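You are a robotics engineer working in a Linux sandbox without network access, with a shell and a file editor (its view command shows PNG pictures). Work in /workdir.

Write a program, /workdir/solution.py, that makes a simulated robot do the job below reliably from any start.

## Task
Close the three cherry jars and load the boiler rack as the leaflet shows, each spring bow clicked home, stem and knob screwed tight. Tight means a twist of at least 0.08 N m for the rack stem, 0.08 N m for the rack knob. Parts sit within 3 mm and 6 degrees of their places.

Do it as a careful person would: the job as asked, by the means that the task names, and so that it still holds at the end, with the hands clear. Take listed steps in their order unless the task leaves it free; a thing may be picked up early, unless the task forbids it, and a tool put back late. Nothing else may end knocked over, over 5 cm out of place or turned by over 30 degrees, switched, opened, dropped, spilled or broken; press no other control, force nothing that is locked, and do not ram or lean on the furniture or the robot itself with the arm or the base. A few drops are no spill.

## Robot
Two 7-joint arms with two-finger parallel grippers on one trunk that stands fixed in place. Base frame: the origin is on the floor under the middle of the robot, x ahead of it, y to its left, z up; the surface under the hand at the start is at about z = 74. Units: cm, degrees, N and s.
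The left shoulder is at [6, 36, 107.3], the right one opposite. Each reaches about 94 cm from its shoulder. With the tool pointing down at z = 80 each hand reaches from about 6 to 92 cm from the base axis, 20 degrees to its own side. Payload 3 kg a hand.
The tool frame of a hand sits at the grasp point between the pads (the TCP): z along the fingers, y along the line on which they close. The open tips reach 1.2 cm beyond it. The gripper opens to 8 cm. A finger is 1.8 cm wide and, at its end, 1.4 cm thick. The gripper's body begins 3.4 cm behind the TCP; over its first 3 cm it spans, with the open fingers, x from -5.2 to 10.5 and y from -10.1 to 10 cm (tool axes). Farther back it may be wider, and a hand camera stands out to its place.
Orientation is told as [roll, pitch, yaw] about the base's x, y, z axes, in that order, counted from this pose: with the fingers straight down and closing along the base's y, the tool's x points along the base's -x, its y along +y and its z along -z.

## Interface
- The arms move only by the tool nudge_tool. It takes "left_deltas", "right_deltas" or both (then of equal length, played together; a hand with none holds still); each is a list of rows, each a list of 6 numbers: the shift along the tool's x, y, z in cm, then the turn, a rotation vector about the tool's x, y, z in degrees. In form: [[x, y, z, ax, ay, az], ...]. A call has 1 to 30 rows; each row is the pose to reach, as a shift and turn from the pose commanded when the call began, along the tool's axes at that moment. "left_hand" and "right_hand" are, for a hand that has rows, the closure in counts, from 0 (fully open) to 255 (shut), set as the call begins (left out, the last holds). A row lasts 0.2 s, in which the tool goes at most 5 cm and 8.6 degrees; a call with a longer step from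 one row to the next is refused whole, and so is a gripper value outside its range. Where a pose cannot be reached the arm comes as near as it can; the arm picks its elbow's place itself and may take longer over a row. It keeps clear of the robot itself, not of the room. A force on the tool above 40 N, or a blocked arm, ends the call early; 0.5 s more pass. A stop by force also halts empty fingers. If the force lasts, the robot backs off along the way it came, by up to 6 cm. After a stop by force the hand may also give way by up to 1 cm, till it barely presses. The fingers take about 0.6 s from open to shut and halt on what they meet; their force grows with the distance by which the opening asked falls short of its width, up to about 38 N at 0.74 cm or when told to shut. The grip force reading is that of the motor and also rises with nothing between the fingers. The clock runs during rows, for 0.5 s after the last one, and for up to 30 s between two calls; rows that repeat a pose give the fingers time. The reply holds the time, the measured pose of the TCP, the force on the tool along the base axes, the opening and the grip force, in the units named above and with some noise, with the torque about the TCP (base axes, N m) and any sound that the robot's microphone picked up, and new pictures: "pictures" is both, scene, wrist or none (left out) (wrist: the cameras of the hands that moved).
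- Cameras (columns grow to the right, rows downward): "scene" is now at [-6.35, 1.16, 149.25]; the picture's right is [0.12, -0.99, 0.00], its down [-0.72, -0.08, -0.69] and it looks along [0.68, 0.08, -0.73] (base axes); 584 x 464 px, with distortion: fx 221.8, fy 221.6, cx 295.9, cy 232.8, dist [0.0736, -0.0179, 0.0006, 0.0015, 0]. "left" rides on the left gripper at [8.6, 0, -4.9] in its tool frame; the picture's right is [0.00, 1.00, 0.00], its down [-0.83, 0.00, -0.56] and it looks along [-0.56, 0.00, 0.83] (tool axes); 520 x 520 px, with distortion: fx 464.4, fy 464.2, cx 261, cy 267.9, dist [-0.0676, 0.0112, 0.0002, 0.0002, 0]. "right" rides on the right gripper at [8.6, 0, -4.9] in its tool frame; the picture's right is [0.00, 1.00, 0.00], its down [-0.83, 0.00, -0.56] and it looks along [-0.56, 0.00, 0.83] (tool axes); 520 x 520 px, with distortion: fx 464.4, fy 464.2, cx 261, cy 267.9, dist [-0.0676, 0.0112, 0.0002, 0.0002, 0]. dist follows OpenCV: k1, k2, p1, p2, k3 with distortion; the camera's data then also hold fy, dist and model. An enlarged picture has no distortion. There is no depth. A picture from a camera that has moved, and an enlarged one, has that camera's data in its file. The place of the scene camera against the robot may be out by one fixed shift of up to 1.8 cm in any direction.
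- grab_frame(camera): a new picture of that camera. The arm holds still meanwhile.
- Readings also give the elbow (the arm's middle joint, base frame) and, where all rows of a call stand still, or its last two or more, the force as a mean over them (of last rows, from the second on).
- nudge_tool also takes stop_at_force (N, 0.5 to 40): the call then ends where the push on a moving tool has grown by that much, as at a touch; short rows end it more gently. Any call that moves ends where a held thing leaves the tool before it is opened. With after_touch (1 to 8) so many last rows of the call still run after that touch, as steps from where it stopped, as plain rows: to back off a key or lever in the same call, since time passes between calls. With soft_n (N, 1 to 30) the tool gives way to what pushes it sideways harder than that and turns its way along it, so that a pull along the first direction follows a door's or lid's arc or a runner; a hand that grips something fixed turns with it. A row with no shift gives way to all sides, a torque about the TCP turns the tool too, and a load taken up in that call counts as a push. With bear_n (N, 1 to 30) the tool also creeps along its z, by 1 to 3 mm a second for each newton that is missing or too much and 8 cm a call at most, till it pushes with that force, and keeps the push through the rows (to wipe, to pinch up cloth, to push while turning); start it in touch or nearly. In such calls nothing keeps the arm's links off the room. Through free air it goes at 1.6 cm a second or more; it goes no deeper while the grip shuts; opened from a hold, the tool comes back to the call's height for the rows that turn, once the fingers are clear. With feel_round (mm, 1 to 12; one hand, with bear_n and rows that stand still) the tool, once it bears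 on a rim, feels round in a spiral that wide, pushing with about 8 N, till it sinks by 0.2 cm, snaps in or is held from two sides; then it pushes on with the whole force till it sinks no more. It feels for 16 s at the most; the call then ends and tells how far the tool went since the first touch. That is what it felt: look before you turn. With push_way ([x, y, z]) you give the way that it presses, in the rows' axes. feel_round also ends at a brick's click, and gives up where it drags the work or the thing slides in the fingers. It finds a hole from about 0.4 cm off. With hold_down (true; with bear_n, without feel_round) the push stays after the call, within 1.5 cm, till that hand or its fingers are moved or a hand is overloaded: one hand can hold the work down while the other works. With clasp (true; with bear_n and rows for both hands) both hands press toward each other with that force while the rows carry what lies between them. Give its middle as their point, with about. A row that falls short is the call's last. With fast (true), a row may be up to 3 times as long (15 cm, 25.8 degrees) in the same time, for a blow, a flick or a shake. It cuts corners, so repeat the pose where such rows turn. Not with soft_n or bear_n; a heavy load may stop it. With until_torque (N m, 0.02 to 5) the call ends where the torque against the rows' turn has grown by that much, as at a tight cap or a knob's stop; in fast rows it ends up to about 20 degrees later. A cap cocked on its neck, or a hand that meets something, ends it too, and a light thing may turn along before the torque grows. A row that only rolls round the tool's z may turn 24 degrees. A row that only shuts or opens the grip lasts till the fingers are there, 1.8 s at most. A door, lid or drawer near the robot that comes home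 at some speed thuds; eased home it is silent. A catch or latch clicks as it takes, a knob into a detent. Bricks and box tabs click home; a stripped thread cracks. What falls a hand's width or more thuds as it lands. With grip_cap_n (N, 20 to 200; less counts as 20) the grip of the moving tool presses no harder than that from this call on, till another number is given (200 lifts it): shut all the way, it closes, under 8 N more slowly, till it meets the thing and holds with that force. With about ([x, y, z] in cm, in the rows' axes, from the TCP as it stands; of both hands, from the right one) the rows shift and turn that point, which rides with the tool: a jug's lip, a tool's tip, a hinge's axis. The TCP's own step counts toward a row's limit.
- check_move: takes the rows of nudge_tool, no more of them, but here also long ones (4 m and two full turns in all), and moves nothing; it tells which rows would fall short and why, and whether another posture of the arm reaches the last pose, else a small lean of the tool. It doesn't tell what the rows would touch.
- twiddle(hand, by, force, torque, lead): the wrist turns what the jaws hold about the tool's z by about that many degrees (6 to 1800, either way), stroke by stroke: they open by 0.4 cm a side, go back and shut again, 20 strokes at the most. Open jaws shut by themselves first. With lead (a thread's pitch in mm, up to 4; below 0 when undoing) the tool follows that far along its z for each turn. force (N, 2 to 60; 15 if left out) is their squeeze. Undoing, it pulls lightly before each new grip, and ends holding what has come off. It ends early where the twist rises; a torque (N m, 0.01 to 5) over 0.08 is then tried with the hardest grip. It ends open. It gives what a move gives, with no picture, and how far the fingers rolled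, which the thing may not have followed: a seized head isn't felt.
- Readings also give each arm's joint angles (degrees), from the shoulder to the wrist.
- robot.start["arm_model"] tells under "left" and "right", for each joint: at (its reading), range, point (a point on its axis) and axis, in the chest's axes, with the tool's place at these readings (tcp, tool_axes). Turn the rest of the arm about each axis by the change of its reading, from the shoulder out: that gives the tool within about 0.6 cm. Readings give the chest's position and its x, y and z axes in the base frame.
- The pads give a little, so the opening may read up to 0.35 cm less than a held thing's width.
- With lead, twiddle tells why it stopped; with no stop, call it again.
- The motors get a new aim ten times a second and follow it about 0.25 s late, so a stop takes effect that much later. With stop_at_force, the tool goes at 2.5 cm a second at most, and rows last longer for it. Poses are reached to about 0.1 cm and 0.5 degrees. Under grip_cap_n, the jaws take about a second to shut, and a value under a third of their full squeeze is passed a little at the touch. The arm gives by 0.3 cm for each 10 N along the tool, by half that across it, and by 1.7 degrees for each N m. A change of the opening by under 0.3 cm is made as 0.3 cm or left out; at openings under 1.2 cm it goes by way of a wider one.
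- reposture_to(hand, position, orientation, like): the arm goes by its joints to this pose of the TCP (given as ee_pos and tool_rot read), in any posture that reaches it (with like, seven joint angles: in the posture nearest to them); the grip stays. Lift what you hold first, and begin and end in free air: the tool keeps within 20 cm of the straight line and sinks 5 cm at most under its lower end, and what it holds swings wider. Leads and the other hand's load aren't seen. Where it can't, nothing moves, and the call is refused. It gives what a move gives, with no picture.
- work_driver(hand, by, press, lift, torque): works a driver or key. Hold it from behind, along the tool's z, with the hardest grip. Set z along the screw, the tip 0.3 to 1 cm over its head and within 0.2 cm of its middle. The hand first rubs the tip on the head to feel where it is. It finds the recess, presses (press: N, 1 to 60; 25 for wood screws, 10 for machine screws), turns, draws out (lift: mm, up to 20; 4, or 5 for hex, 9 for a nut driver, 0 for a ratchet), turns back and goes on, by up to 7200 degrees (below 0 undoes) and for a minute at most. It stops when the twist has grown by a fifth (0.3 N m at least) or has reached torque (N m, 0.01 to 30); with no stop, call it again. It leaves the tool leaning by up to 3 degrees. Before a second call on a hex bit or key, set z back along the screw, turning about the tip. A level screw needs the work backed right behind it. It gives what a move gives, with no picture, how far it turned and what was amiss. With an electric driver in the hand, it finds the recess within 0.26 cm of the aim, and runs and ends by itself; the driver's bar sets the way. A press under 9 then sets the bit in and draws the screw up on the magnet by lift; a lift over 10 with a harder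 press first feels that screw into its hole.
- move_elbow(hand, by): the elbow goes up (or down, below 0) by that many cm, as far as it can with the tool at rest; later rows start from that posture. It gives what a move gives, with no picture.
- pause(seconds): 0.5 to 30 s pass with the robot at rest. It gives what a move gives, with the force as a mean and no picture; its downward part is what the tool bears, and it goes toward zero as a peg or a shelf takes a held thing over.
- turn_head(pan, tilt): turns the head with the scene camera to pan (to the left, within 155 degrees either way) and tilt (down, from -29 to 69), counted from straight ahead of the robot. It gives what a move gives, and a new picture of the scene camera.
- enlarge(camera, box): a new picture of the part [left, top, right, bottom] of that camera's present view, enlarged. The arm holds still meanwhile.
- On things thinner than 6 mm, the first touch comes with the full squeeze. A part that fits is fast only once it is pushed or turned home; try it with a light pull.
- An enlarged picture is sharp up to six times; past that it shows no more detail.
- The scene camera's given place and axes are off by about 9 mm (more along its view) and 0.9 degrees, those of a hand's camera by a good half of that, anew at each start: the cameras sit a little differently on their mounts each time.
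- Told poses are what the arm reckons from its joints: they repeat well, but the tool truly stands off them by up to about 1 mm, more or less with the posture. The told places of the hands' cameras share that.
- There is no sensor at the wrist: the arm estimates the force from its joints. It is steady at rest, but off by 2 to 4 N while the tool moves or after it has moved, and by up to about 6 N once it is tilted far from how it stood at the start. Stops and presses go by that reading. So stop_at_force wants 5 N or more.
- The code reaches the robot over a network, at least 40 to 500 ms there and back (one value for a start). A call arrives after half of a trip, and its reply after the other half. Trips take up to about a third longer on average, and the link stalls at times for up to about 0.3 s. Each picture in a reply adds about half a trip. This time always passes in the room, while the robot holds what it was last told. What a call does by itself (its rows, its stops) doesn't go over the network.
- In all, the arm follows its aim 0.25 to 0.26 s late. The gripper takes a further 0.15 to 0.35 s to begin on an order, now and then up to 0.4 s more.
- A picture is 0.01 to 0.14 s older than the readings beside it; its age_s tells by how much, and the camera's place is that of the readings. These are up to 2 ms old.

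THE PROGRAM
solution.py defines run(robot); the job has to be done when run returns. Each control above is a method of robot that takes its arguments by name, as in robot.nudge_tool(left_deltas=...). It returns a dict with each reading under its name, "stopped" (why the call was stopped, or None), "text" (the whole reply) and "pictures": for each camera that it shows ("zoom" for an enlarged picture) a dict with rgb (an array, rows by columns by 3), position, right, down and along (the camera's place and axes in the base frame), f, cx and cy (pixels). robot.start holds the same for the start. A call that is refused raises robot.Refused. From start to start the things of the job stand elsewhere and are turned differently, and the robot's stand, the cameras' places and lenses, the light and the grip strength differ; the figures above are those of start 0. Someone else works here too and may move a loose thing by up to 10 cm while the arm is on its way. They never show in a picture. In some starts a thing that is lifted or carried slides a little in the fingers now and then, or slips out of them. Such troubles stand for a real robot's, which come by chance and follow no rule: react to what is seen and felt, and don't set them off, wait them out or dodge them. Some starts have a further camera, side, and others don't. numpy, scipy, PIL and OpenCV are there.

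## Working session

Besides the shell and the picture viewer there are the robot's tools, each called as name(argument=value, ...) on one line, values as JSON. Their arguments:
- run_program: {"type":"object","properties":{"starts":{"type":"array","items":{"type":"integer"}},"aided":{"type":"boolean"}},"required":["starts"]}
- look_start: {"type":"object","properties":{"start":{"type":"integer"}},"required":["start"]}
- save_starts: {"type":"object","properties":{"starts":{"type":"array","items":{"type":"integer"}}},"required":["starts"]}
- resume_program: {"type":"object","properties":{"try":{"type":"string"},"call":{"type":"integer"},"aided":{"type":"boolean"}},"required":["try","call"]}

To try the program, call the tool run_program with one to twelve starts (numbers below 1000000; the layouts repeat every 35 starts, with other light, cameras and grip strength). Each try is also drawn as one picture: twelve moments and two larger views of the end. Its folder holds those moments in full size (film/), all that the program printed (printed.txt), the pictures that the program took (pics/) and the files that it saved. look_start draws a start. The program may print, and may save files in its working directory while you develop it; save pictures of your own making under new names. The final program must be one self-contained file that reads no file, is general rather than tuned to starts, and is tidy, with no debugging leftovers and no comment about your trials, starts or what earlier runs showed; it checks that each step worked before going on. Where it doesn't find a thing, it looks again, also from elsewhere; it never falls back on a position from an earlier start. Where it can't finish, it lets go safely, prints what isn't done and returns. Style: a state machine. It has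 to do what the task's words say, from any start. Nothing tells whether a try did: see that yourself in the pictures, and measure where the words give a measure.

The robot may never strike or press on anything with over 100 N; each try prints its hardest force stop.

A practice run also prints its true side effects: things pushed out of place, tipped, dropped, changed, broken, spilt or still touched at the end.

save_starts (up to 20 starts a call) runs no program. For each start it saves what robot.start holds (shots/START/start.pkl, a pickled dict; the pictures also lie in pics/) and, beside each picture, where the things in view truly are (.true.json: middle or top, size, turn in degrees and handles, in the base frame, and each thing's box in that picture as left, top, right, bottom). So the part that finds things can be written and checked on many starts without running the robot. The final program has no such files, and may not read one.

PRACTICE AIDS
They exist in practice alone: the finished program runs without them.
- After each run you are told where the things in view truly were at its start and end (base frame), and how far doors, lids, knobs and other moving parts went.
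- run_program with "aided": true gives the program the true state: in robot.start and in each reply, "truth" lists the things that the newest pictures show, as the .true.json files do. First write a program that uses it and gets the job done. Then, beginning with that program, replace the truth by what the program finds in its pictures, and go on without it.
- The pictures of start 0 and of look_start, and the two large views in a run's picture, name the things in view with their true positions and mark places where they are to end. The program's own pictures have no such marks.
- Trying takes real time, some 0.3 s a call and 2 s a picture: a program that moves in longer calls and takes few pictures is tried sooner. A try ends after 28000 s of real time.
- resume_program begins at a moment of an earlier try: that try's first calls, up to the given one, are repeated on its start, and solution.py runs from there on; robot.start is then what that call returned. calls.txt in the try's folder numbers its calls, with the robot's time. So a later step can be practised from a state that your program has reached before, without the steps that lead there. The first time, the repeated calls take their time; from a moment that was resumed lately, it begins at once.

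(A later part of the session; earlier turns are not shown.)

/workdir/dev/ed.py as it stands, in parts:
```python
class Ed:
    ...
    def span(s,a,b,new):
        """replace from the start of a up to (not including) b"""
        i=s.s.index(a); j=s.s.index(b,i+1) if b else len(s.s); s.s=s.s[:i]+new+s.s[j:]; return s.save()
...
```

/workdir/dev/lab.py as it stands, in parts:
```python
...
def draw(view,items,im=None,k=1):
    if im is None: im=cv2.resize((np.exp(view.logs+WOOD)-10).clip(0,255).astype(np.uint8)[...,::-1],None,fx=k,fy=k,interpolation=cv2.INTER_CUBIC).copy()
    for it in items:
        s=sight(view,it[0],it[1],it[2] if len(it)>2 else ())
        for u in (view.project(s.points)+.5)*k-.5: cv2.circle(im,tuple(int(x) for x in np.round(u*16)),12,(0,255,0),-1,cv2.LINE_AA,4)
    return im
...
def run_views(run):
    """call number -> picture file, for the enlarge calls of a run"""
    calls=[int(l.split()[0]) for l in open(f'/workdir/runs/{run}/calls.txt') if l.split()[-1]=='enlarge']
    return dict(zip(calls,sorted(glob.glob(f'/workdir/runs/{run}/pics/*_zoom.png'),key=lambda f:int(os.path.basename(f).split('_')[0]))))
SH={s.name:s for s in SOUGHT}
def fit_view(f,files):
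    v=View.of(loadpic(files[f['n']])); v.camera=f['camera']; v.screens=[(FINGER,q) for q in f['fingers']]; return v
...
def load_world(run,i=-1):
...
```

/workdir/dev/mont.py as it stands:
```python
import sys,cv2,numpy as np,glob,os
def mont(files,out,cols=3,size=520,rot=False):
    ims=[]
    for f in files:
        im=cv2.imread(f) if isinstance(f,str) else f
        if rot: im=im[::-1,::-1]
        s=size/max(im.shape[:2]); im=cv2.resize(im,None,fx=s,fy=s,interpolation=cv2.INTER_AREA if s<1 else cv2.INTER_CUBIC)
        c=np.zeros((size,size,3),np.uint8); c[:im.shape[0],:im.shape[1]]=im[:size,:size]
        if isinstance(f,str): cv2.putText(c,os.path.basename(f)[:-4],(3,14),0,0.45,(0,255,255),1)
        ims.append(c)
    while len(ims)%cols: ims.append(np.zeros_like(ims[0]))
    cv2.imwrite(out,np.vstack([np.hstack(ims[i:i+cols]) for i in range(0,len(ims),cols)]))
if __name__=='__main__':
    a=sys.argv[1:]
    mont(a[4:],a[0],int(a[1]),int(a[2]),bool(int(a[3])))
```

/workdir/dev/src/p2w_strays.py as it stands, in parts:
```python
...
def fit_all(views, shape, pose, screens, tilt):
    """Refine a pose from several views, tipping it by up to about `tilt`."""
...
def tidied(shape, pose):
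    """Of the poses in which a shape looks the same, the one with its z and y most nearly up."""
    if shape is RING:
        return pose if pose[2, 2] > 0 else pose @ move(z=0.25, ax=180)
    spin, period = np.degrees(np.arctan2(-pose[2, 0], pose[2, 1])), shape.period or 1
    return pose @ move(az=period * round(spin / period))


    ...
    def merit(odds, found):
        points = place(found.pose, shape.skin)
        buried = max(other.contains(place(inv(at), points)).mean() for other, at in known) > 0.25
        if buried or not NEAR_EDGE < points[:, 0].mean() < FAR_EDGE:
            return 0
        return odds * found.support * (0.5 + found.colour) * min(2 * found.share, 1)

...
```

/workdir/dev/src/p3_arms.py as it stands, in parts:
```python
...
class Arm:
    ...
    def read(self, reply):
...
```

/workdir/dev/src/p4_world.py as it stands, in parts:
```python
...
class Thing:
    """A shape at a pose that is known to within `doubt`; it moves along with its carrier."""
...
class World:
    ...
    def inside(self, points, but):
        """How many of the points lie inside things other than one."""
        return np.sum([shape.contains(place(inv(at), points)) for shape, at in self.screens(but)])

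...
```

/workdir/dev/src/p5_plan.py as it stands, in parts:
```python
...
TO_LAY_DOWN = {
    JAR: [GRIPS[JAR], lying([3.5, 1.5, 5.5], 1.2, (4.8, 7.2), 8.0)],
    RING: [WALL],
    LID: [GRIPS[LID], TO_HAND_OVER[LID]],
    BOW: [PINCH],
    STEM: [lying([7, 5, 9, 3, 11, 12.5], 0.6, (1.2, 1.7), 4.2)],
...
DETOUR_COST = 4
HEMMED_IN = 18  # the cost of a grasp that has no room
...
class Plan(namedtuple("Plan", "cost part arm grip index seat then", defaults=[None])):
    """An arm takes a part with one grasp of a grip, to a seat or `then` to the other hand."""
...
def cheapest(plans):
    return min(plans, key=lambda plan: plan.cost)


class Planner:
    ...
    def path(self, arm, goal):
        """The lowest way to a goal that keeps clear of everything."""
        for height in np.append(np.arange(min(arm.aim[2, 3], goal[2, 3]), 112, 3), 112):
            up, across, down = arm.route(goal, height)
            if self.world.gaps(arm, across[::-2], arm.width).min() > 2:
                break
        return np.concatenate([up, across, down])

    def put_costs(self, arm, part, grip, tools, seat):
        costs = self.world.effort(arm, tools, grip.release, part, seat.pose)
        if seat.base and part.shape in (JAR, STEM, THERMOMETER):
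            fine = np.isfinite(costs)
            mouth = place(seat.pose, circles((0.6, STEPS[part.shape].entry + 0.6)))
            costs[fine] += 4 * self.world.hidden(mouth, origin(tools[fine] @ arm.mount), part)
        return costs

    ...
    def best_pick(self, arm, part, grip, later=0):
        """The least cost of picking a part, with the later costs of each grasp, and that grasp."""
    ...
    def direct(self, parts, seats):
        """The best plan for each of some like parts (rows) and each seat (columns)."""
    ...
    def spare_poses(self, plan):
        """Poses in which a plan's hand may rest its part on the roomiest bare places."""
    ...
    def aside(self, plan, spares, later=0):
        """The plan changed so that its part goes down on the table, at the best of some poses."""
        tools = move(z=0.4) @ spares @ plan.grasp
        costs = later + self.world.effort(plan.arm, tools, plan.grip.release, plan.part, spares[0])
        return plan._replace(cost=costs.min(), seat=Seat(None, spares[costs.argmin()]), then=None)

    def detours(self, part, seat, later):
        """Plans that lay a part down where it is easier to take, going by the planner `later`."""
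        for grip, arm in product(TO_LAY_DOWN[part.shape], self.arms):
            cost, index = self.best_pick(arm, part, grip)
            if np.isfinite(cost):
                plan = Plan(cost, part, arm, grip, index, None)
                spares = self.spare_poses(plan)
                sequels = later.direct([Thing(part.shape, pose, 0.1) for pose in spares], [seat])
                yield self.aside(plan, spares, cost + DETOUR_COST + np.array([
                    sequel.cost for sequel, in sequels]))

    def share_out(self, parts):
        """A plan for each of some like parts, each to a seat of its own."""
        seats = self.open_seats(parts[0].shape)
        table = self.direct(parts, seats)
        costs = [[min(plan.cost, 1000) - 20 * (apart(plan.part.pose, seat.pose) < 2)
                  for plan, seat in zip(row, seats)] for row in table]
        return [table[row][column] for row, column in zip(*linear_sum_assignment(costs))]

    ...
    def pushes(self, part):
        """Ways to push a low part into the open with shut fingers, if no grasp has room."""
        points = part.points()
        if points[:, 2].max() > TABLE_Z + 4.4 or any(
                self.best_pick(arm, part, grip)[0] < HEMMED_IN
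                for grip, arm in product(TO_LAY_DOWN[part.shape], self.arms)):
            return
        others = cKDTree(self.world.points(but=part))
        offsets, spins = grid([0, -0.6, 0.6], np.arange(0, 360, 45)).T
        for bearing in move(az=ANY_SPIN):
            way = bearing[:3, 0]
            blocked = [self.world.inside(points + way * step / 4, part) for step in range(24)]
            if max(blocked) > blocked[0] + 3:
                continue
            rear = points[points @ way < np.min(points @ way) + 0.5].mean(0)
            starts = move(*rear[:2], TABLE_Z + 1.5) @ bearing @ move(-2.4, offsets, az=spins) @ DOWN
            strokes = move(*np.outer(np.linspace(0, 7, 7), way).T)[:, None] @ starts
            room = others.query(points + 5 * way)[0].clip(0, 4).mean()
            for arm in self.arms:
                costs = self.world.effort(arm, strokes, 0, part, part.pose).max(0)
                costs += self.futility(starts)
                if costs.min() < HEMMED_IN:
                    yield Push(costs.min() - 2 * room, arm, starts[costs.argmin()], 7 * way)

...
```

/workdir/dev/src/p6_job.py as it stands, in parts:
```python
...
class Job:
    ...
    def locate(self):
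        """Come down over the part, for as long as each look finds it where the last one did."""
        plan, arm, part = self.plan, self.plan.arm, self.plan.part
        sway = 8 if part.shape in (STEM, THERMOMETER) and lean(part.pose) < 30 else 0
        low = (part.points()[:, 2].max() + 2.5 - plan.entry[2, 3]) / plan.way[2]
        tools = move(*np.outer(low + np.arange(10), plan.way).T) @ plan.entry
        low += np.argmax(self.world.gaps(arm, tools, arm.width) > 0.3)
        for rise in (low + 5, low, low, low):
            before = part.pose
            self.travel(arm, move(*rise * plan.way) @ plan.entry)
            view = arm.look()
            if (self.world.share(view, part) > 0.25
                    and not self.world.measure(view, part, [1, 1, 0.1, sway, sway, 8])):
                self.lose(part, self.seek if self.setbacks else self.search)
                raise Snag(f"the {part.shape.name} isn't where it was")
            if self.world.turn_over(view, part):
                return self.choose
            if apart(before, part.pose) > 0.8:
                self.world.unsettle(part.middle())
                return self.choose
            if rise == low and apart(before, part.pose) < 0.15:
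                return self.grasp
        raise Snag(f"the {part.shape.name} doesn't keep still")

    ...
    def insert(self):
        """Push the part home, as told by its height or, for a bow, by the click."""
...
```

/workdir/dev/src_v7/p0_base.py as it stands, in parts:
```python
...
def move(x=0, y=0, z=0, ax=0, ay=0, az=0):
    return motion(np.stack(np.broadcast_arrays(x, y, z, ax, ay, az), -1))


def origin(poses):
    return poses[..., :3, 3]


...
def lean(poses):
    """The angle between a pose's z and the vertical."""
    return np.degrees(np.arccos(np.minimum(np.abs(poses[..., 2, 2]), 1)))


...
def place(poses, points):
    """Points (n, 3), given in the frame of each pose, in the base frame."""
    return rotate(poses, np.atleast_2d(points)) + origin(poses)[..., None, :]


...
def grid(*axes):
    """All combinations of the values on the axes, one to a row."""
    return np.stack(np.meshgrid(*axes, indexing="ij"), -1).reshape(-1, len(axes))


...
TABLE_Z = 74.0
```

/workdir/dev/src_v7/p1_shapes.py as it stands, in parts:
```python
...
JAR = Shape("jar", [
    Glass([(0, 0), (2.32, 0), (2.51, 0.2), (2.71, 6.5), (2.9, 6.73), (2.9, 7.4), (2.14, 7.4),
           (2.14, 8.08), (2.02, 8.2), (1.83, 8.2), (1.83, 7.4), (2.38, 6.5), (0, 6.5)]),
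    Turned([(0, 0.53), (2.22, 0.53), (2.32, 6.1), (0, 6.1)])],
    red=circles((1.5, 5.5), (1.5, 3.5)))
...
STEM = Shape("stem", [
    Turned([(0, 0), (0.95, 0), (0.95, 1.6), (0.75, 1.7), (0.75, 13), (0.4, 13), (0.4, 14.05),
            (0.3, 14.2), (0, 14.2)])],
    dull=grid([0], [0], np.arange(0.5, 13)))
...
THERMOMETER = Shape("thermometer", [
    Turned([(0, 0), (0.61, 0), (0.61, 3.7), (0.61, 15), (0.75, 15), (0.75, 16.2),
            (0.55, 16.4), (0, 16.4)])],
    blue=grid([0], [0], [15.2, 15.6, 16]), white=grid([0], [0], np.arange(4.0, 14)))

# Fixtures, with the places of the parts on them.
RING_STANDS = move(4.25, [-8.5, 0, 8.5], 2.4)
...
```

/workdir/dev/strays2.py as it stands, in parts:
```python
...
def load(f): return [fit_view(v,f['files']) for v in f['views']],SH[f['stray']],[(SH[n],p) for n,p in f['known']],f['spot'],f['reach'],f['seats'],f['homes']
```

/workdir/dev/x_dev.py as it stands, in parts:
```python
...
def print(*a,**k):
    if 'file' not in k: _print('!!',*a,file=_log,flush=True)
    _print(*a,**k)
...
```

```bash
cd /workdir; cat dev/src/p2w_strays.py; cat dev/lab.py | head -120; cat dev/ed.py
```

```text
# ------------------------------------------------------------------------------------------------
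# Finding a part that may lie any way up
# ------------------------------------------------------------------------------------------------

NEAR_EDGE, FAR_EDGE = 28.5, 94  # the x between which a part is on the table and within reach


def rests(shape, others, spot, reach):
    """Poses about a spot in which a part could rest on the table or on (shape, pose) pairs."""
    cell, count = 0.4, int((reach + 9) / 0.4)
    heights = np.full((2 * count + 1, 2 * count + 1), TABLE_Z, np.float32)
    points = np.vstack([place(pose, other.skin) for other, pose in others])
    cells = np.round((points[:, :2] - spot[:2]) / cell).astype(int) + count
    inside = (np.abs(cells - count) <= count).all(1)
    np.maximum.at(heights, tuple(cells[inside].T), points[inside, 2])
    heights = cv2.morphologyEx(heights, cv2.MORPH_CLOSE, np.ones((3, 3)))

    def index(offsets):
        return np.round(offsets[..., :2] / cell).astype(int) @ [len(heights), 1]

    offsets = grid(*[np.arange(-reach, reach + 0.1, 2 * cell)] * 2)
    ahead = spot[0] + offsets[:, 0]
    offsets = offsets[(norm(offsets, axis=1) <= reach) & (ahead > NEAR_EDGE) & (ahead < FAR_EDGE)]
    step, spins = (15, np.arange(0, 180, 15)) if shape is BOW else (9, [0])
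    turns = (move(az=np.arange(0, 360, step)[:, None, None])
             @ move(ax=np.arange(0, 181, step)[:, None]) @ move(az=spins) @ move(*-shape.centre))
    beneath = index(offsets + count * cell)
    levels = np.reshape([(heights.take(beneath + index(hull)[:, None]) - hull[:, 2:]).max(0)
                         for hull in place(turns, shape.hull).reshape(-1, len(shape.hull), 3)
                         .astype(np.float32)], (*turns.shape[:3], -1))
    # A part rests where no small tipping would let it sink any lower.
    stable = levels <= minimum_filter(levels, (1, 3, 3, 1), mode=["nearest"] * 2 + ["wrap"] * 2)
    stable[:, [0, -1]] = False
    stable[:None if shape.period else 1, [0, -1], 0] = True  # upright or upside down, once each
    *turn, offset = np.nonzero(stable)
    poses = turns[tuple(turn)]
    poses[:, :3, 3] += np.column_stack([spot[:2] + offsets[offset], levels[stable]])
    return poses


def likeness(view, shape, poses, slack):
    """How well a view shows a shape at each of many poses, to within about `slack` cm."""
    sigma, scores = round(slack * view.focal / 30, 1), np.zeros(len(poses))
    eyes = np.einsum("nij,ni->nj", poses[:, :3, :3], origin(view.camera - poses)) - shape.centre
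    aspects = cKDTree(ASPECTS).query(unit(eyes))[1]
    for aspect in np.unique(aspects):
        seen, alike = Sight(view, *shape.aspect(aspect)), np.flatnonzero(aspects == aspect)
        for some in np.array_split(alike, len(alike) // 9000 + 1):
            pixels, normals = trace(seen, poses[some])
            edges = response(view.sample(view.soft_edges(sigma), pixels), normals).mean(1)
            colour = colour_match(view, shape.spots, poses[some], sigma / 1.5)
            scores[some] = (edges + 0.08) * (0.5 + colour)
    return scores


def likeliest(views, shape, poses, flips):
    """The few poses that best match the views, bred in ever smaller steps from those given."""
    random = np.random.default_rng(0)
    scale = np.repeat([0.7, np.degrees(1 / np.abs(shape.skin - shape.centre).max())], 3)
    for slack, count in ((0.4, 400), (0.3, 200), (0.2, 100), (0.14, 50), (0.1, 25), (0.07, 8)):
        sunk = TABLE_Z - (poses[:, 2, :3] @ shape.hull.T).min(1) - poses[:, 2, 3]
        scores = np.mean([likeness(view, shape, poses, slack) for view in views], axis=0)
        best = poses[np.argsort(0.1 * (sunk - slack).clip(0) - scores)[:60 * count]]
        kinds = np.column_stack([place(best, shape.centre)[:, 0], 1.5 * best[:, :3, 2]]) // 1
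        best = best[np.sort(np.unique(kinds, axis=0, return_index=True)[1])[:count]]
        steps = random.normal(0, slack, (12000 // count, len(best), 6)) * scale
        steps[0] = 0
        steps[1::5, :, 5] = random.uniform(-180, 180, steps[1::5].shape[:2])
        turns = motion(steps)
        turns[3::7] = turns[3::7] @ move(ax=180 * flips)
        poses = (best @ move(*shape.centre) @ turns @ move(*-shape.centre)).reshape(-1, 4, 4)
    return best


def fit_all(views, shape, pose, screens, tilt):
    """Refine a pose from several views, tipping it by up to about `tilt`."""
    pivot = move(*place(pose, shape.centre)[0])
    sights = [seen for seen in (sight(view, shape, pose, screens) for view in views)
              if len(seen.points) > 15]
    if not sights:
        return Fit(pose, 0, 0, 0)
    values, support = adjust(sights, lambda values: pivot @ motion(values) @ inv(pivot),
                             np.array([1, 1, 1, tilt, tilt, 15]), np.zeros(6))
    pose = pivot @ motion(values) @ inv(pivot) @ pose
    colour = np.mean([colour_match(seen.view, shape.spots, pose[None]) for seen in sights])
    return Fit(pose, support, colour, sum(seen.share for seen in sights) / len(views))


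def levelled(shape, pose):
    """A pose, tipped about the shape's centre until its most upright axis is quite upright."""
    axis = pose[:3, np.abs(pose[2, :3]).argmax()]
    turn = unit(np.cross(axis * axis[2], UP)) * np.degrees(np.arccos(min(abs(axis[2]), 1)))
    pivot = move(*place(pose, shape.centre)[0])
    return pivot @ move(0, 0, 0, *turn) @ inv(pivot) @ pose


def tidied(shape, pose):
    """Of the poses in which a shape looks the same, the one with its z and y most nearly up."""
    if shape is RING:
        return pose if pose[2, 2] > 0 else pose @ move(z=0.25, ax=180)
    spin, period = np.degrees(np.arctan2(-pose[2, 0], pose[2, 1])), shape.period or 1
    return pose @ move(az=period * round(spin / period))


def find_stray(views, shape, known, spot, reach, seats, homes, hunches):
    """The pose of a part that rests about a spot or in a place made for it, and how clear it is.

    It goes by what the known (shape, pose) pairs leave unexplained in the views.
    """
    bare = [view.without(known, shape) for view in views]
    poses = [*hunches, *likeliest(bare, shape, rests(shape, known, spot, reach), flips=True)]
    about = move(*grid(*[np.arange(-1.2, 1.3, 0.6)] * 2, [0, 0.6]).T)[:, None]
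    for places in filter(None, (seats, homes)):
        poses += list(likeliest(bare, shape, (about @ places).reshape(-1, 4, 4), flips=False))

    def sits(pose, places):
        return any(norm((pose - at)[:, 2:]) < 1.5 and (pose - at)[2, 3] > -0.6 for at in places)

    # The odds favour a home, a flat rest, and a seat, where a part shows little: a lid hardly.
    trials = [(1.7 if sits(pose, seats) else 1.3 if sits(pose, homes) else 1,
               fit_all(bare, shape, pose, known, 15)) for pose in poses]
    trials += [(1.1, fit_all(bare, shape, pose, known, 0))
               for pose in [levelled(shape, found.pose) for _, found in trials]
               if abs(place(pose, shape.skin)[:, 2].min() - TABLE_Z) < 0.3]
    trials += [(2.8, fit_all(bare, shape, seat, known, 0)) for seat in seats if shape is LID]

    def merit(odds, found):
        points = place(found.pose, shape.skin)
        buried = max(other.contains(place(inv(at), points)).mean() for other, at in known) > 0.25
        if buried or not NEAR_EDGE < points[:, 0].mean() < FAR_EDGE:
            return 0
        return odds * found.support * (0.5 + found.colour) * min(2 * found.share, 1)

    odds, found = max(trials, key=lambda trial: merit(*trial))
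    return tidied(shape, fit_all(views, shape, found.pose, known, 2).pose), merit(odds, found)
import glob,pickle,sys,time,json,os
sys.path.insert(0,'/workdir/dev')
for _p in sorted(glob.glob('/workdir/dev/src/p*.py')): exec(compile(open(_p).read(),_p,'exec'))
from mont import mont
np.set_printoptions(precision=2,suppress=True,linewidth=170)
NAMES={'boiler rack':RACK,'cherry jar':JAR,'rubber ring':RING,'glass lid':LID,'spring bow':BOW,'rack stem':STEM,'rack knob':KNOB,'boiler thermometer':THERMOMETER}
def true_pose(t):
    s=NAMES[t['name']]; c=np.array(t['centre'],float); y=t['yaw']
    if s is RACK: return move(c[0],c[1],74,az=y+30)
    if s is RING: return move(*c,az=y)@move(-.5,0,-.1)
    if s is BOW: return move(*c,az=y)@move(ax=t['tilt'])@move(0,0,.93)
    return move(*c,az=y)@move(0,0,-t['size'][2]/2)
def draw(view,items,im=None,k=1):
    if im is None: im=cv2.resize((np.exp(view.logs+WOOD)-10).clip(0,255).astype(np.uint8)[...,::-1],None,fx=k,fy=k,interpolation=cv2.INTER_CUBIC).copy()
    for it in items:
        s=sight(view,it[0],it[1],it[2] if len(it)>2 else ())
        for u in (view.project(s.points)+.5)*k-.5: cv2.circle(im,tuple(int(x) for x in np.round(u*16)),12,(0,255,0),-1,cv2.LINE_AA,4)
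    return im
def loadpic(f):
    j=json.load(open(f[:-4]+'.json')); j={k:(np.array(v) if isinstance(v,list) else v) for k,v in j.items()}; j['rgb']=cv2.imread(f)[...,::-1].copy(); return j

def load_survey(s):
    fs=sorted(glob.glob(f'/workdir/runs/*_start{s}/tiles.pkl')) or [f'/workdir/runs/007_start{s}/survey.pkl']
    return pickle.load(open(fs[-1],'rb'))
def scene_error(views,T):
    """true scene camera error from the truth"""
    items=[(NAMES[t['name']],true_pose(t)) for t in T if t['name'] in ('boiler rack','rubber ring','cherry jar','rack knob','boiler thermometer','glass lid','rack stem')]
    V=View.from_above(views,(20,-75),(135,85)); cam=views[0].camera
    P=[];U=[]
    for sh,p in items:
        if sh in (LID,STEM): continue
        f=fit(V,sh,p,[4.5,4.5,0,0,0,4]); c=(sh.low+sh.high)/2 if sh is not RACK else [0,0,1.2]
        if f.support>.4: P.append(place(p,c)[0]); U.append(V.project(place(f.pose,c))[0])
    from scipy.optimize import least_squares
    sh_of=lambda x,v=None: cam@inv(motion(x))@inv(cam)
    x=least_squares(lambda x:np.r_[(V.project(place(sh_of(x),np.array(P)))-U).ravel(),x/2],np.zeros(6),loss='soft_l1').x
    for k in range(2):
        S=[sight(v,sh,sh_of(x)@p) for v in views for sh,p in items]; S=[s for s in S if len(s.points)>10]; back=inv(sh_of(x))
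        x,sup=adjust(S,lambda t,v:sh_of(t)@back,np.array([6,6,6,4,4,4.]),x)
    return x,sup
def run_views(run):
    """call number -> picture file, for the enlarge calls of a run"""
    calls=[int(l.split()[0]) for l in open(f'/workdir/runs/{run}/calls.txt') if l.split()[-1]=='enlarge']
    return dict(zip(calls,sorted(glob.glob(f'/workdir/runs/{run}/pics/*_zoom.png'),key=lambda f:int(os.path.basename(f).split('_')[0]))))
SH={s.name:s for s in SOUGHT}
def fit_view(f,files):
    v=View.of(loadpic(files[f['n']])); v.camera=f['camera']; v.screens=[(FINGER,q) for q in f['fingers']]; return v
def load_table(run):
    l,c,f,ce=pickle.load(open(f'/workdir/runs/{run}/table.pkl','rb')); return View(l.astype(np.float32),c,f,ce)
def load_tiles(run):
    return [loadpic(f) for f in list(run_views(run).values())[:6]]
def load_world(run,i=-1):
    C=pickle.load(open(f'/workdir/runs/{run}/calls.pkl','rb'))
    class R: start=C['start']
    W=World(); arms=[Arm(R,n) for n in ('left','right')]; w=C['worlds'][i]
    for a,e in zip(arms,w['errors']): a.camera_error=e
    for n,p,db,dn,c in w['things']: t=Thing(SH[n],p,db); t.done=dn; W.things.append(t)
    for t,x in zip(W.things,w['things']):
        if isinstance(x[4],int): t.attach(W.things[x[4]])
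    return W,arms
SURVEYS=sorted(os.path.basename(d) for d in glob.glob('/workdir/runs/03[12]_start*'))
class Ed:
    def __init__(s,n):
        import glob; s.p=glob.glob(f'/workdir/dev/src/{n}*.py')[0] if '/' not in n else n; s.s=open(s.p).read()
    def rep(s,a,b):
        assert s.s.count(a)==1,(s.s.count(a),a); s.s=s.s.replace(a,b); return s.save()
    def span(s,a,b,new):
        """replace from the start of a up to (not including) b"""
        i=s.s.index(a); j=s.s.index(b,i+1) if b else len(s.s); s.s=s.s[:i]+new+s.s[j:]; return s.save()
    def save(s): open(s.p,'w').write(s.s); return s
```

```bash
cd /workdir; cat dev/src/p2_vision.py
```

```text
# ------------------------------------------------------------------------------------------------
# Seeing
# ------------------------------------------------------------------------------------------------

WOOD = np.log(np.float32([156, 122, 80]))
# Colours as log(red / green), log(green / blue) and log(green), each against the table's wood:
# the middle, then the tolerance.
TINTS = {
    "wood": ((0, 0, 0), (0.08, 0.12, 0.4)),
    "grey": ((-0.26, -0.44, -0.1), (0.12, 0.2, 0.7)),
    "red": ((0.9, -0.45, -1.0), (0.55, 0.35, 1.3)),
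    "orange": ((0.6, 0.08, -0.2), (0.3, 0.25, 0.7)),
    "green": ((-0.17, 0.12, 0.0), (0.09, 0.18, 0.6)),
    "blue": ((-0.7, -1.0, -0.2), (0.35, 0.45, 1.0)),
    "dark": ((-0.05, -0.1, -0.8), (0.2, 0.3, 0.5)),
    "dull": ((-0.15, -0.28, -0.3), (0.12, 0.2, 0.6)),
    "pale": ((0.02, -0.04, 0.4), (0.1, 0.15, 0.25)),
    "dim": ((0.15, -0.1, -0.3), (0.35, 0.4, 0.6)),
    "cream": ((-0.17, -0.18, 0.65), (0.08, 0.12, 0.4)),
    "white": ((-0.2, -0.3, 0.6), (0.12, 0.22, 0.45)),
}
Sight = namedtuple("Sight", "view points ways weights spots share", defaults=[None] * 3)
Fit = namedtuple("Fit", "pose support colour share")  # share: how much of it is in view


def blur(image, sigma):
    return cv2.GaussianBlur(image, (0, 0), sigma)


def colours(logs):
    return logs @ np.float32([[1, 0, 0], [-1, 1, 1], [0, -1, 0]])


def camera_pose(picture):
    pose = move(*picture["position"])
    axes = np.column_stack([picture["right"], picture["down"], picture["along"]])
    pose[:3, :3] = Rotation.from_matrix(axes).as_matrix()
    return pose


class View:
    """A picture without distortion, as logarithms of its brightness against the table's wood.

    The camera's x is the picture's right, its y down and its z along the view.
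    """

    def __init__(self, logs, camera, focal, centre):
        self.logs, self.camera, self.focal, self.centre = logs, camera, focal, np.array(centre)
        self.size = np.array(logs.shape[1::-1])
        self.maps, self.screens = {}, []

    @classmethod
    def of(cls, picture, error=np.eye(4)):
        logs = np.log(picture["rgb"].astype(np.float32) + 10) - WOOD
        few = blur(logs, 1.5)[::4, ::4]
        wood = few[(np.abs(colours(few)) < (0.17, 0.22, 0.7)).all(2)]
        if len(wood) > 200:
            logs -= np.median(wood, axis=0)
        return cls(logs, camera_pose(picture) @ error, picture["f"], (picture["cx"], picture["cy"]))

    @classmethod
    def from_above(cls, views, low, high, scale=7.0):
        """Views from one place, joined into that of a camera there that looks straight down."""
        eye = origin(views[0].camera)
        size = (np.subtract(high, low) * scale).astype(int)
        centre = scale * np.array([eye[0] - low[0], high[1] - eye[1]])
        joined = cls(np.zeros((*size[::-1], 3), np.float32), move(*eye, ax=180),
                     scale * (eye[2] - TABLE_Z), centre)
        total = np.full((*size[::-1], 1), 1e-6, np.float32)
        for view in views:
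            warp = view.matrix() @ inv(joined.matrix())
            weight = view.margin(np.indices(view.size).T).astype(np.float32) ** 3
            logs, weight = (cv2.warpPerspective(image, warp, size, flags=cv2.WARP_INVERSE_MAP | 1)
                            for image in (view.logs, weight))
            joined.logs += logs * weight[..., None]
            total += weight[..., None]
        joined.logs /= total
        return joined

    def matrix(self):
        """From directions in the base frame to pixels."""
        lens = np.diag([self.focal, self.focal, 1])
        lens[:2, 2] = self.centre
        return lens @ self.camera[:3, :3].T

    def project(self, points, shifts=np.eye(4)):
        """The pixels of some points, once they have moved by each shift."""
        kind = np.float32 if shifts.size > 1000 else float
        rows = self.matrix() @ (move(*-origin(self.camera)) @ shifts)[..., :3, :]
        rays = rows.reshape(-1, 4).astype(kind) @ np.insert(points, 3, 1, axis=1).T.astype(kind)
        across, down, depth = np.moveaxis(rays.reshape(*shifts.shape[:-2], 3, len(points)), -2, 0)
        depth = np.maximum(depth, 1e-3)
        return np.stack([across / depth, down / depth], -1)

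    def scale(self, point):
        """Pixels to the cm at a point."""
        return self.focal / norm(point - origin(self.camera))

    def margin(self, pixels):
        return np.minimum(pixels, self.size - 1 - pixels).min(-1)

    def sample(self, image, pixels):
        pixels = pixels.clip(-9, 9999).astype(np.float32, copy=False)
        return cv2.remap(image, pixels, None, cv2.INTER_LINEAR)

    def edges(self):
        """Edge strength with its direction (as a double angle), in units of the picture's grain."""
        if "edges" not in self.maps:
            logs = blur(self.logs, 1.0)
            across, down = (cv2.Sobel(logs, -1, *order) / 8 for order in ((1, 0), (0, 1)))
            field = np.dstack([dot(across, across) - dot(down, down), 2 * dot(across, down)])
            self.maps["edges"] = field / (6 * np.median(norm(field, axis=2)) + 2e-4)
        return self.maps["edges"]

    def soft_edges(self, sigma):
        """The same with all clear edges counted alike, and spread over `sigma` pixels."""
        if sigma not in self.maps:
            field = self.edges() / (1 + norm(self.edges(), axis=2, keepdims=True))
            self.maps[sigma] = blur(field, sigma) * np.float32(np.hypot(1, sigma / 2))
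        return self.maps[sigma]

    def colours(self):
        """The colours, with their brightness taken against that of the wood nearby."""
        if "colours" not in self.maps:
            colour = colours(blur(self.logs, 1.0))
            wood = (np.abs(colour) < (0.08, 0.12, 0.6)).all(2).astype(np.float32)
            light, share = (cv2.blur(image, (161, 161)) for image in (wood * colour[..., 2], wood))
            colour[..., 2] -= light / (share + 0.03)
            self.maps["colours"] = colour
        return self.maps["colours"]

    def tint(self, name, sigma):
        """How well each pixel matches a colour, from 0 to 1, spread over `sigma` pixels."""
        if (name, sigma) not in self.maps:
            middle, tolerance = np.float32(TINTS[name])
            off = (self.colours() - middle) / tolerance
            square = dot(off, off)
            self.maps[name, sigma] = blur(1 / (1 + square * square * square), sigma)
        return self.maps[name, sigma]

    def without(self, known, sought):
        """This view less the edges of known things, and the colours they share with a shape."""
        bare = View(self.logs, self.camera, self.focal, self.centre)
        bare.maps = {"edges": self.edges().copy(), "colours": self.colours().copy()}
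        bare.screens = self.screens
        for shape, pose in known:
            pixels = self.project(place(pose, shape.skin))
            if self.margin(pixels).max() < 0:
                continue
            seen = sight(self, shape, pose)
            reach = seen.ways * 4 / self.scale(origin(pose))
            lines = np.stack([self.project(seen.points + way) for way in (reach, -reach)], 1)
            cv2.polylines(bare.maps["edges"], lines.round().astype(np.int32), False, 0, 4)
            if shape in (sought, LEAFLET) or {shape, sought} in ({JAR, KNOB}, {RACK, STEM}):
                outline = cv2.convexHull(pixels.clip(-9999, 9999).astype(np.int32))
                cv2.fillConvexPoly(bare.maps["colours"], outline, (9, 9, 9))
            if shape is LEAFLET:
                cv2.fillConvexPoly(bare.maps["edges"], outline, 0)
        return bare


def sight(view, shape, pose, screens=()):
    """What a view should show of a shape at a pose, behind other (shape, pose) pairs."""
    eye = origin(view.camera)

    def shown(points):
        seen = view.margin(view.project(points)) > 4
        for other, at in (*screens, *view.screens):
            seen[seen] = ~other.hides(place(inv(at), points[seen]), place(inv(at), eye)[0])
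        return seen

    scale = view.scale(place(pose, (shape.low + shape.high) / 2)[0])
    points, ways = shape.edges(place(inv(pose), eye)[0], min(7 / scale, shape.radius / 6))
    points, ways = place(pose, points), rotate(pose, ways)
    spots = {tint: place(pose, at)[shown(place(pose, at))] for tint, at in shape.spots.items()}
    seen = shown(points)
    points, ways = points[seen], ways[seen]
    # Edges count for more the fewer there are that run the same way.
    runs = unit(view.project(points + 0.01 * ways) - view.project(points))
    weights = ((runs @ runs.T) ** 16).sum(1) ** -0.5
    return Sight(view, points, ways, weights * len(weights) / weights.sum(), spots, seen.mean())


def trace(seen, shifts, every=1):
    """The pixels of a sight's edges, and their normals, once they have moved by each shift."""
    points, ways = seen.points[::every], seen.ways[::every]
    pixels = seen.view.project(points, shifts)
    across, down = np.moveaxis(seen.view.project(points + 0.05 * ways, shifts) - pixels, -1, 0)
    length = np.sqrt(across * across + down * down) + 1e-9
    return pixels, np.stack([-down / length, across / length], -1)


def response(field, normals):
    x, y = normals[..., 0], normals[..., 1]
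    return field[..., 0] * (x * x - y * y) + field[..., 1] * 2 * x * y


def colour_match(view, spots, shifts, sigma=1):
    """How well the view shows the colours of the spots, once they have moved by each shift."""
    match = np.ones(len(shifts))
    for tint, points in spots.items():
        if len(points):
            match *= view.sample(view.tint(tint, sigma), view.project(points, shifts)).mean(1)
    return match


def slopes(seen, shift_of, values):
    """Edge pixels and normals at some values, and how fast each value moves them across."""
    trials = values + 0.01 * np.eye(len(values) + 1, len(values), -1)
    pixels, normals = trace(seen, shift_of(trials))
    return pixels[0], normals[0], dot(pixels[1:] - pixels[0], normals[0]).T / 0.01


def search(seen, shift_of, spans):
    """The values, within their spans, that best lay a sight on its picture, and their score."""
    slope = slopes(seen, shift_of, 0 * spans)[2] * spans
    _, rates, axes = np.linalg.svd(slope / len(slope) ** 0.5, full_matrices=False)
    extents = np.abs(axes).sum(1) * rates  # in pixels, along axes that move the edges independently
    axes = axes / (rates[:, None] + 1e-6)
    sigma = next(s for s in (1.5, 3, 6, 12, 24, 48, 96)
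                 if s == 96 or np.prod(2 * np.round(extents / s) + 1) < 12000)
    cells = grid(*[np.arange(-n, n + 1) for n in np.round(extents / sigma)]) @ axes * sigma
    cells = cells[(np.abs(cells) <= 1 + sigma / 2 * (extents > sigma / 2) @ np.abs(axes)).all(1)]
    while True:
        cells = np.unique(np.vstack([cells, 0 * spans]).clip(-1, 1).round(4), axis=0)
        shifts = shift_of(cells * spans)
        every = 1 + len(seen.points) * len(cells) // 500000
        pixels, normals = trace(seen, shifts, every)
        edges = response(seen.view.sample(seen.view.soft_edges(sigma), pixels), normals)
        scores = np.average(edges, axis=1, weights=seen.weights[::every])
        if spans[:3].max() >= 1:
            scores += 0.3 * colour_match(seen.view, seen.spots, shifts, sigma / 1.5)
        scores -= 0.02 * dot(cells, cells)
        if sigma == 0.75:
            return cells[scores.argmax()] * spans, scores.max()
        sigma /= 2
        near = grid(*[[-1, 0, 1] if extent > sigma else [0] for extent in extents]) @ axes * sigma
        best = cells[np.argsort(-scores)[:max(6, 1000 // len(near))]]
        cells = (best[:, None] + near).reshape(-1, len(spans))


def nearest_edges(view, pixels, normals, reach):
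    """How far along each normal the nearest clear edge lies, and how clear it is."""
    offsets = np.arange(-2 * reach, 2 * reach + 0.1, 0.5)
    samples = view.sample(view.edges(), pixels[:, None] + offsets[:, None] * normals[:, None])
    profile = np.sqrt(response(samples, normals[:, None]).clip(0))
    before, middle, after = profile[:, :-2], profile[:, 1:-1], profile[:, 2:]
    clear = (middle > before) * (middle >= after) * middle ** 2 / (1 + middle ** 2)
    pick = np.arange(len(pixels)), (clear / (1 + (offsets[1:-1] / reach) ** 2)).argmax(1)
    curve = np.minimum(before[pick] - 2 * middle[pick] + after[pick], -1e-6)
    return offsets[1:-1][pick[1]] + ((before - after)[pick] / curve).clip(-1, 1) / 4, clear[pick]


def adjust(sights, shift_of, spans, values):
    """Refine values by robust least squares; also returns the share of edges that are there."""
    def gauge(seen, reach):
        pixels, normals, slope = slopes(seen, shift_of, values)
        return slope, seen.weights, *nearest_edges(seen.view, pixels, normals, reach)

    for reach in (3, 3, 2, 2, 1.5, 1.5, 1.5):
        gauges = [gauge(seen, reach) for seen in sights]
        slope, worth, gaps, clear = map(np.concatenate, zip(*gauges))
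        weights = worth * clear / (1 + (2 * gaps / reach) ** 2) * min(1, 60 / len(gaps))
        prior = 4 / (spans + 1e-4) ** 2
        values = values + np.linalg.solve(slope.T * weights @ slope + np.diag(prior),
                                          slope.T @ (weights * gaps) - prior * values)
    return values, np.mean(worth * clear / (1 + (gaps / 1.5) ** 4))


def half_turn(shape, pose):
    """How far a shape can turn about the vertical, either way, before it looks the same again."""
    return shape.period / 2 if lean(pose) < 30 else 180


def fit(view, shape, guess, spans, screens=(), pivot=None):
    """The pose, near a guess, at which a shape matches a view.

    `spans` says how far it may be shifted along and turned about the pivot's axes, which are
    the base's, at the shape's origin, unless given.
    """
    spans = np.array(spans, float)
    pivot = move(*origin(guess)) if pivot is None else pivot
    spans[5] = min(spans[5], half_turn(shape, guess))
    sectors = int(np.ceil(spans[5] / 20)) or 1
    spans[5] /= sectors

    def shift_of(values):
        return pivot @ motion(values) @ inv(pivot)

    found = []
    for turn in (2 * np.arange(sectors) + 1 - sectors) * spans[5]:
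        start = shift_of([0, 0, 0, 0, 0, turn]) @ guess
        seen = sight(view, shape, start, screens)
        if len(seen.points) > 15:
            values, score = search(seen, shift_of, spans)
            found.append((score, values + [0, 0, 0, 0, 0, turn]))
    if not found:
        return Fit(guess, 0, 0, 0)
    values = max(found, key=lambda entry: entry[0])[1]
    start, values[5] = shift_of([0, 0, 0, 0, 0, values[5]]) @ guess, 0
    seen = sight(view, shape, shift_of(values) @ start, screens)
    if len(seen.points) <= 15:
        return Fit(guess, 0, 0, 0)
    back = inv(shift_of(values))
    values, support = adjust([seen], lambda trial: shift_of(trial) @ back, spans, values)
    colour = colour_match(view, seen.spots, shift_of(values)[None] @ back)[0]
    return Fit(shift_of(values) @ start, support, colour, seen.share)


def find(view, shape, rest, low, high, screens=(), count=6):
    """Fits of a shape that rests as given anywhere between two corners, the likeliest first."""
    cell = np.clip(np.ptp(np.vstack(list(shape.spots.values())), axis=0).max() / 9, 0.6, 1.5)
    axes = [np.arange(a, b + cell, cell) for a, b in zip(low, high)]
    places, eye = move(*grid(*axes).T), origin(view.camera)
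    sigma = round(0.5 * cell * view.scale(origin(places[len(places) // 2] @ rest)))
    turns = np.arange(-half_turn(shape, rest), half_turn(shape, rest) + 1, 15)
    spots = {tint: place(rest, points) for tint, points in shape.spots.items()}
    heat = np.array([np.hstack([colour_match(view, spots, some @ move(az=turn), max(sigma, 1))
                                for some in np.array_split(places, len(places) // 30000 + 1)])
                     for turn in turns])
    body = place(rest, shape.skin)
    for other, at in screens:  # leave out the places behind and beneath other things
        warm = heat.max(0) > 0.05
        middles = origin(places[warm]) + body.mean(0)
        taller = place(at, other.skin)
        taller = cKDTree(taller[taller[:, 2] > body[:, 2].max(), :2])
        free = taller.query(middles[:, :2])[0] > np.ptp(body, axis=0)[:2].min() / 2
        heat[:, warm] *= free & ~other.hides(place(inv(at), middles), place(inv(at), eye))
    best, fits = heat.max(0), []
    while len(fits) < count and best.max() > 0.05:
        index = best.argmax()
        best[norm(origin(places - places[index]), axis=1) < 3 * cell + 1] = 0
        guess = places[index] @ move(az=turns[heat[:, index].argmax()]) @ rest
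        turn = 180 if shape in (RACK, RING) else 20
        fits.append(fit(view, shape, guess, [1 + cell, 1 + cell, 0, 0, 0, turn], screens))
    return sorted(fits, key=lambda found: -found.support * found.colour ** 0.5)


def camera_error(views, poses):
    """How a hand's camera sits off its mount, from where the rack seems to be in several views.

    Also returns the rack's true pose, and how far (cm) the views still disagree.
    """
    marks = circles((9, 1.2), (3, 3))

    def rack(values):
        x, y = origin(poses[-1])[:2] + values[6:8]
        return move(x, y, TABLE_Z, az=heading(poses[-1]) + values[8])

    def misfit(values):
        offsets = []
        for view, pose in zip(views, poses):
            seeming = view.camera @ inv(view.camera @ motion(values[:6])) @ rack(values)
            pixels = view.project(place(seeming, marks)) - view.project(place(pose, marks))
            offsets.append(pixels / view.scale(origin(pose)))
        return np.ravel(offsets)

    values = least_squares(lambda trial: np.append(misfit(trial), 0.1 * trial[:6]), np.zeros(9)).x
    return motion(values[:6]), rack(values), np.sqrt(np.mean(misfit(values) ** 2))
```

```bash
cd /workdir; cat > /tmp/s1.py <<'E'
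exec(open('/workdir/dev/lab.py').read())
run='041_start213'
F=pickle.load(open(f'runs/{run}/fits.pkl','rb')); files=run_views(run)
S=[f for f in F if 'stray' in f]
ims=[]
for f in S[3:4]+S[5:6]:
    views=[fit_view(v,files) for v in f['views']]
    known=[(SH[n],p) for n,p in f['known']]
    print(origin(f['pose']),f['merit'],[t for t in f['truth'] if t['name']=='rack stem'])
    for v in views:
        print('  cam',origin(v.camera))
        im=draw(v,[(STEM,f['pose'],known)],k=1); ims.append(im)
    low=move(z=TABLE_Z-place(f['pose'],STEM.skin)[:,2].min())@f['pose']
    for p in (f['pose'],low):
        r=fit_all(views,STEM,p,known,2); print(origin(r.pose),r.support,r.colour)
h=min(i.shape[0] for i in ims)
cv2.imwrite('/tmp/a.png',np.vstack([np.hstack([cv2.resize(i,(560,560)) for i in ims[k:k+3]]) for k in (0,3)]))
E
python3 /tmp/s1.py
```

```text
[61.45 36.51 75.33] 0.6937924206007217 [{'name': 'rack stem', 'centre': [59.6, 43.4, 74.8], 'size': [1.9, 1.9, 14.2], 'yaw': -167.0, 'tilt': 91, 'foot_top_z': [73.5, 76.1]}]
  cam [ 58.64  44.85 104.1 ]
  cam [71.43 54.75 99.11]
  cam [51.94 28.43 99.15]
[61.44 36.51 75.39] 0.44590410966802396 0.9224560260772705
[61.55 36.52 75.01] 0.4400687292567693 0.8913261890411377
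[60.63 35.92 75.25] 0.6830886114849448 [{'name': 'rack stem', 'centre': [59.1, 42.8, 74.8], 'size': [1.9, 1.9, 14.2], 'yaw': -167.0, 'tilt': 91, 'foot_top_z': [73.5, 76.1]}]
  cam [ 58.29  44.29 103.8 ]
  cam [71.12 54.25 98.69]
  cam [51.55 27.93 98.73]
[60.64 35.91 75.28] 0.4663149320797788 0.9266542991002401
[60.58 35.9  75.07] 0.42360820951574363 0.8874607880910238
```

View /tmp/a.png

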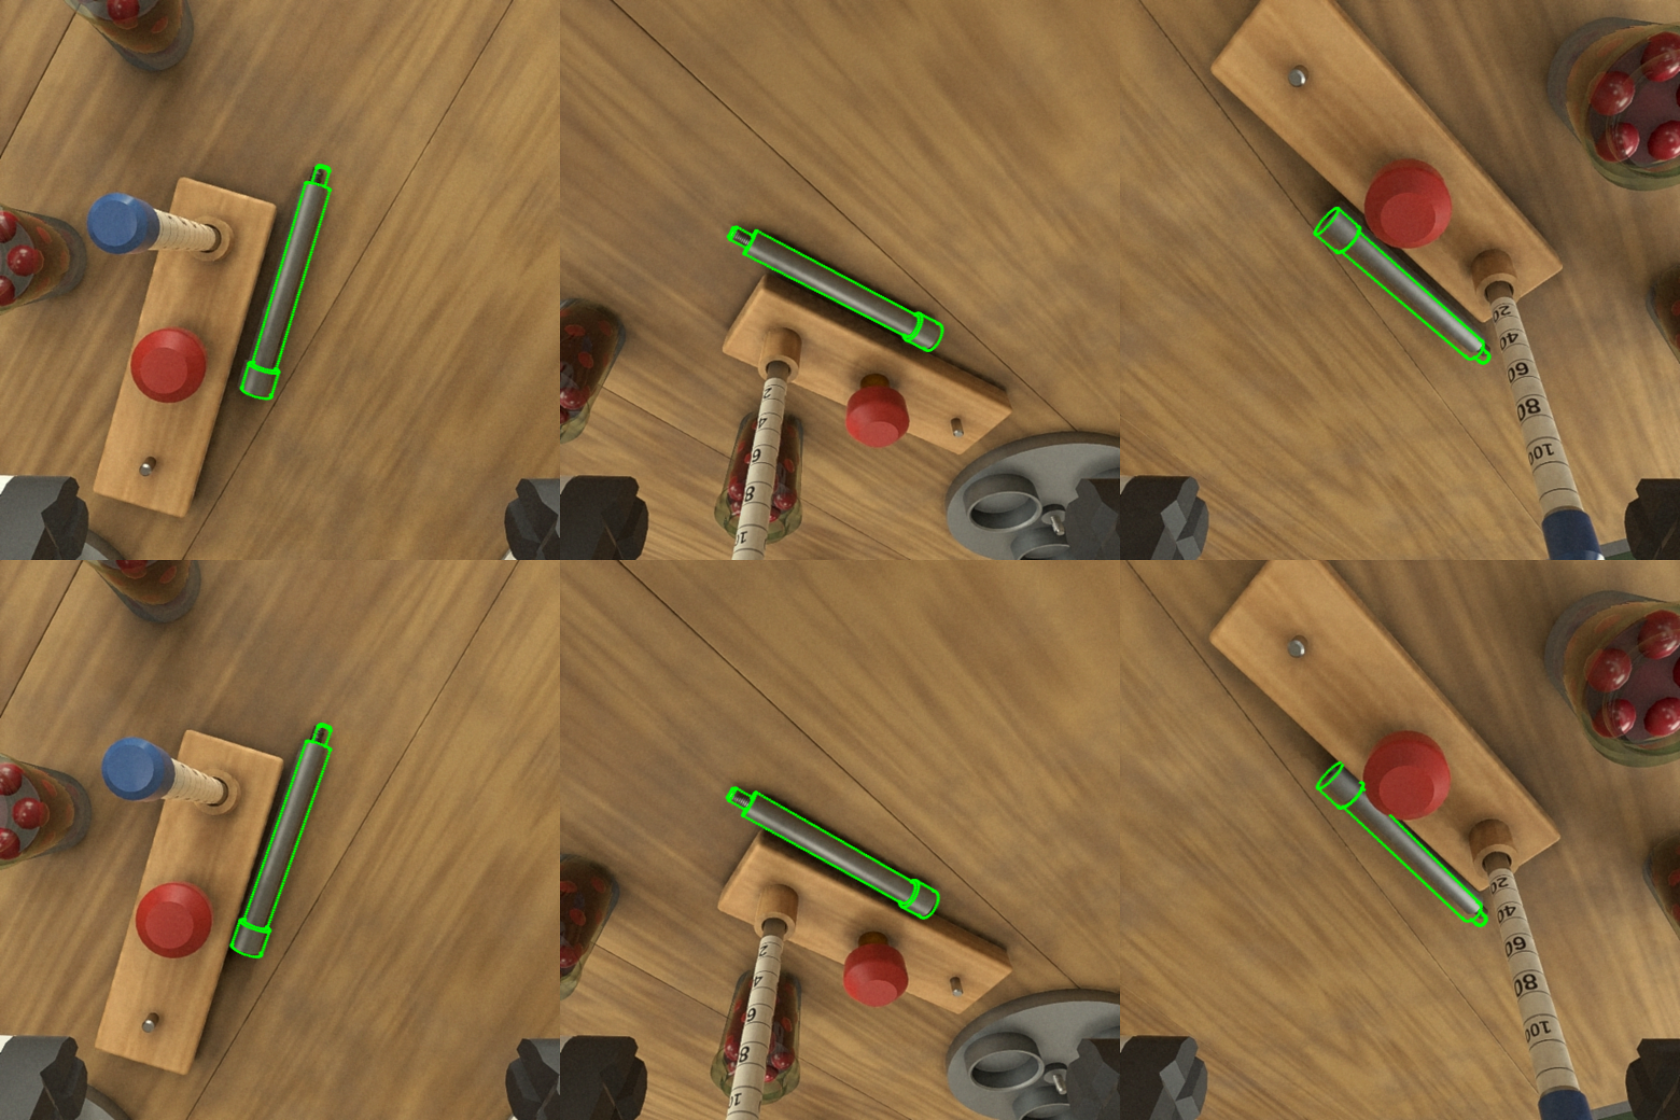

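```bash
cd /workdir; cp -r dev/src dev/src_v8; python3 - <<'E'
import sys; sys.path.insert(0,'/workdir/dev'); from ed import Ed
Ed('p2w').rep('''    return tidied(shape, fit_all(views, shape, found.pose, known, 2).pose), merit(odds, found)
''','''    pose = fit_all(views, shape, found.pose, known, 2).pose
    rise = place(pose, shape.skin)[:, 2].min() - TABLE_Z
    if shape in RODS and lean(pose) > 87 and rise < 0.8:  # lower than anything it could lie on
        pose = move(z=-rise) @ pose
    return tidied(shape, pose), merit(odds, found)
''')
Ed('p1').rep('''white=grid([0], [0], np.arange(4.0, 14)))
''','''white=grid([0], [0], np.arange(4.0, 14)))
RODS = (STEM, THERMOMETER)
''')
Ed('p6').rep("sway = 8 if part.shape in (STEM, THERMOMETER) and","sway = 8 if part.shape in RODS and")
e=Ed('p5')
e.rep("part.shape in (JAR, STEM, THERMOMETER):","part.shape in (JAR, *RODS):")
e.span("    def detours(self","    def share_out",'''    def loose_picks(self, part):
        """The best way for each arm and grip to pick up a part that is only to be laid down."""
        for grip in TO_LAY_DOWN[part.shape]:
            shoving = 0
            if part.shape in RODS:  # a rod swings wide as it turns square to the pads
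                swung = part.pose @ grip.entries[:, 0] @ inv(grip.poses[:, 0])
                hits = np.array([self.world.inside(points, part)
                                 for points in place(swung, part.shape.skin)])
                shoving = HEMMED_IN * (hits > hits.min())[:, None]
            for arm in self.arms:
                cost, index = self.best_pick(arm, part, grip, shoving)
                yield Plan(cost, part, arm, grip, index, None)

    def detours(self, part, seat, later):
        """Plans that lay a part down where it is easier to take, going by the planner `later`."""
        for plan in self.loose_picks(part):
            if np.isfinite(plan.cost):
                spares = self.spare_poses(plan)
                sequels = later.direct([Thing(part.shape, pose, 0.1) for pose in spares], [seat])
                yield self.aside(plan, spares, plan.cost + DETOUR_COST + np.array([
                    sequel.cost for sequel, in sequels]))

''')
e.rep('''        if points[:, 2].max() > TABLE_Z + 4.4 or any(
                self.best_pick(arm, part, grip)[0] < HEMMED_IN
                for grip, arm in product(TO_LAY_DOWN[part.shape], self.arms)):
            return
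''','''        if points[:, 2].max() > TABLE_Z + 4.4 or cheapest(self.loose_picks(part)).cost < HEMMED_IN:
            return
''')
E
cat > /tmp/s2.py <<'E'
exec(open('/workdir/dev/lab.py').read())
for run in sorted(glob.glob('runs/041_*')):
    run=os.path.basename(run)
    C=pickle.load(open(f'/workdir/runs/{run}/calls.pkl','rb')); seen=[]
    for i,w in enumerate(C['worlds']):
        for k,t in enumerate(w['things']):
            if t[0] in('stem','thermometer') and lean(t[1])>60 and t[4] is None and not any(norm(t[1]-s)<.01 for s in seen):
                seen.append(t[1]); W,arms=load_world(run,i); P=Planner(W,arms); part=W.things[k]
                t0=time.time(); p=cheapest(P.loose_picks(part)); t1=time.time()-t0
                old=min(P.best_pick(a,part,TO_LAY_DOWN[part.shape][0]) for a in arms)
                pu=list(P.pushes(part))
                print(run,w['n'],t[0],origin(t[1]),'old %.1f'%old[0],old[1][0],'new %.1f'%p.cost,p.index[0],p.arm.name,'pushes',len(pu),'%.1fs'%t1)
E
python3 /tmp/s2.py
```

```text
Still running in the background as job /tmp/bash_jobs.1000/f3bca7e2b1f3 (pid 26707).
```

```bash
cat /tmp/bash_jobs.1000/f3bca7e2b1f3/stdout /tmp/bash_jobs.1000/f3bca7e2b1f3/stderr; uptime; ps aux --sort=-%cpu | head -5
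```

```text
 17:48:59 up 16:29,  0 users,  load average: 1.22, 0.98, 1.04
USER       PID %CPU %MEM    VSZ   RSS TTY      STAT START   TIME COMMAND
agent    26733 40.0  0.1   7112  4144 ?        R    17:48   0:00 ps aux --sort=-%cpu
root     26196  0.7  0.0      0     0 ?        I    16:58   0:21 [kdamond.0]
```

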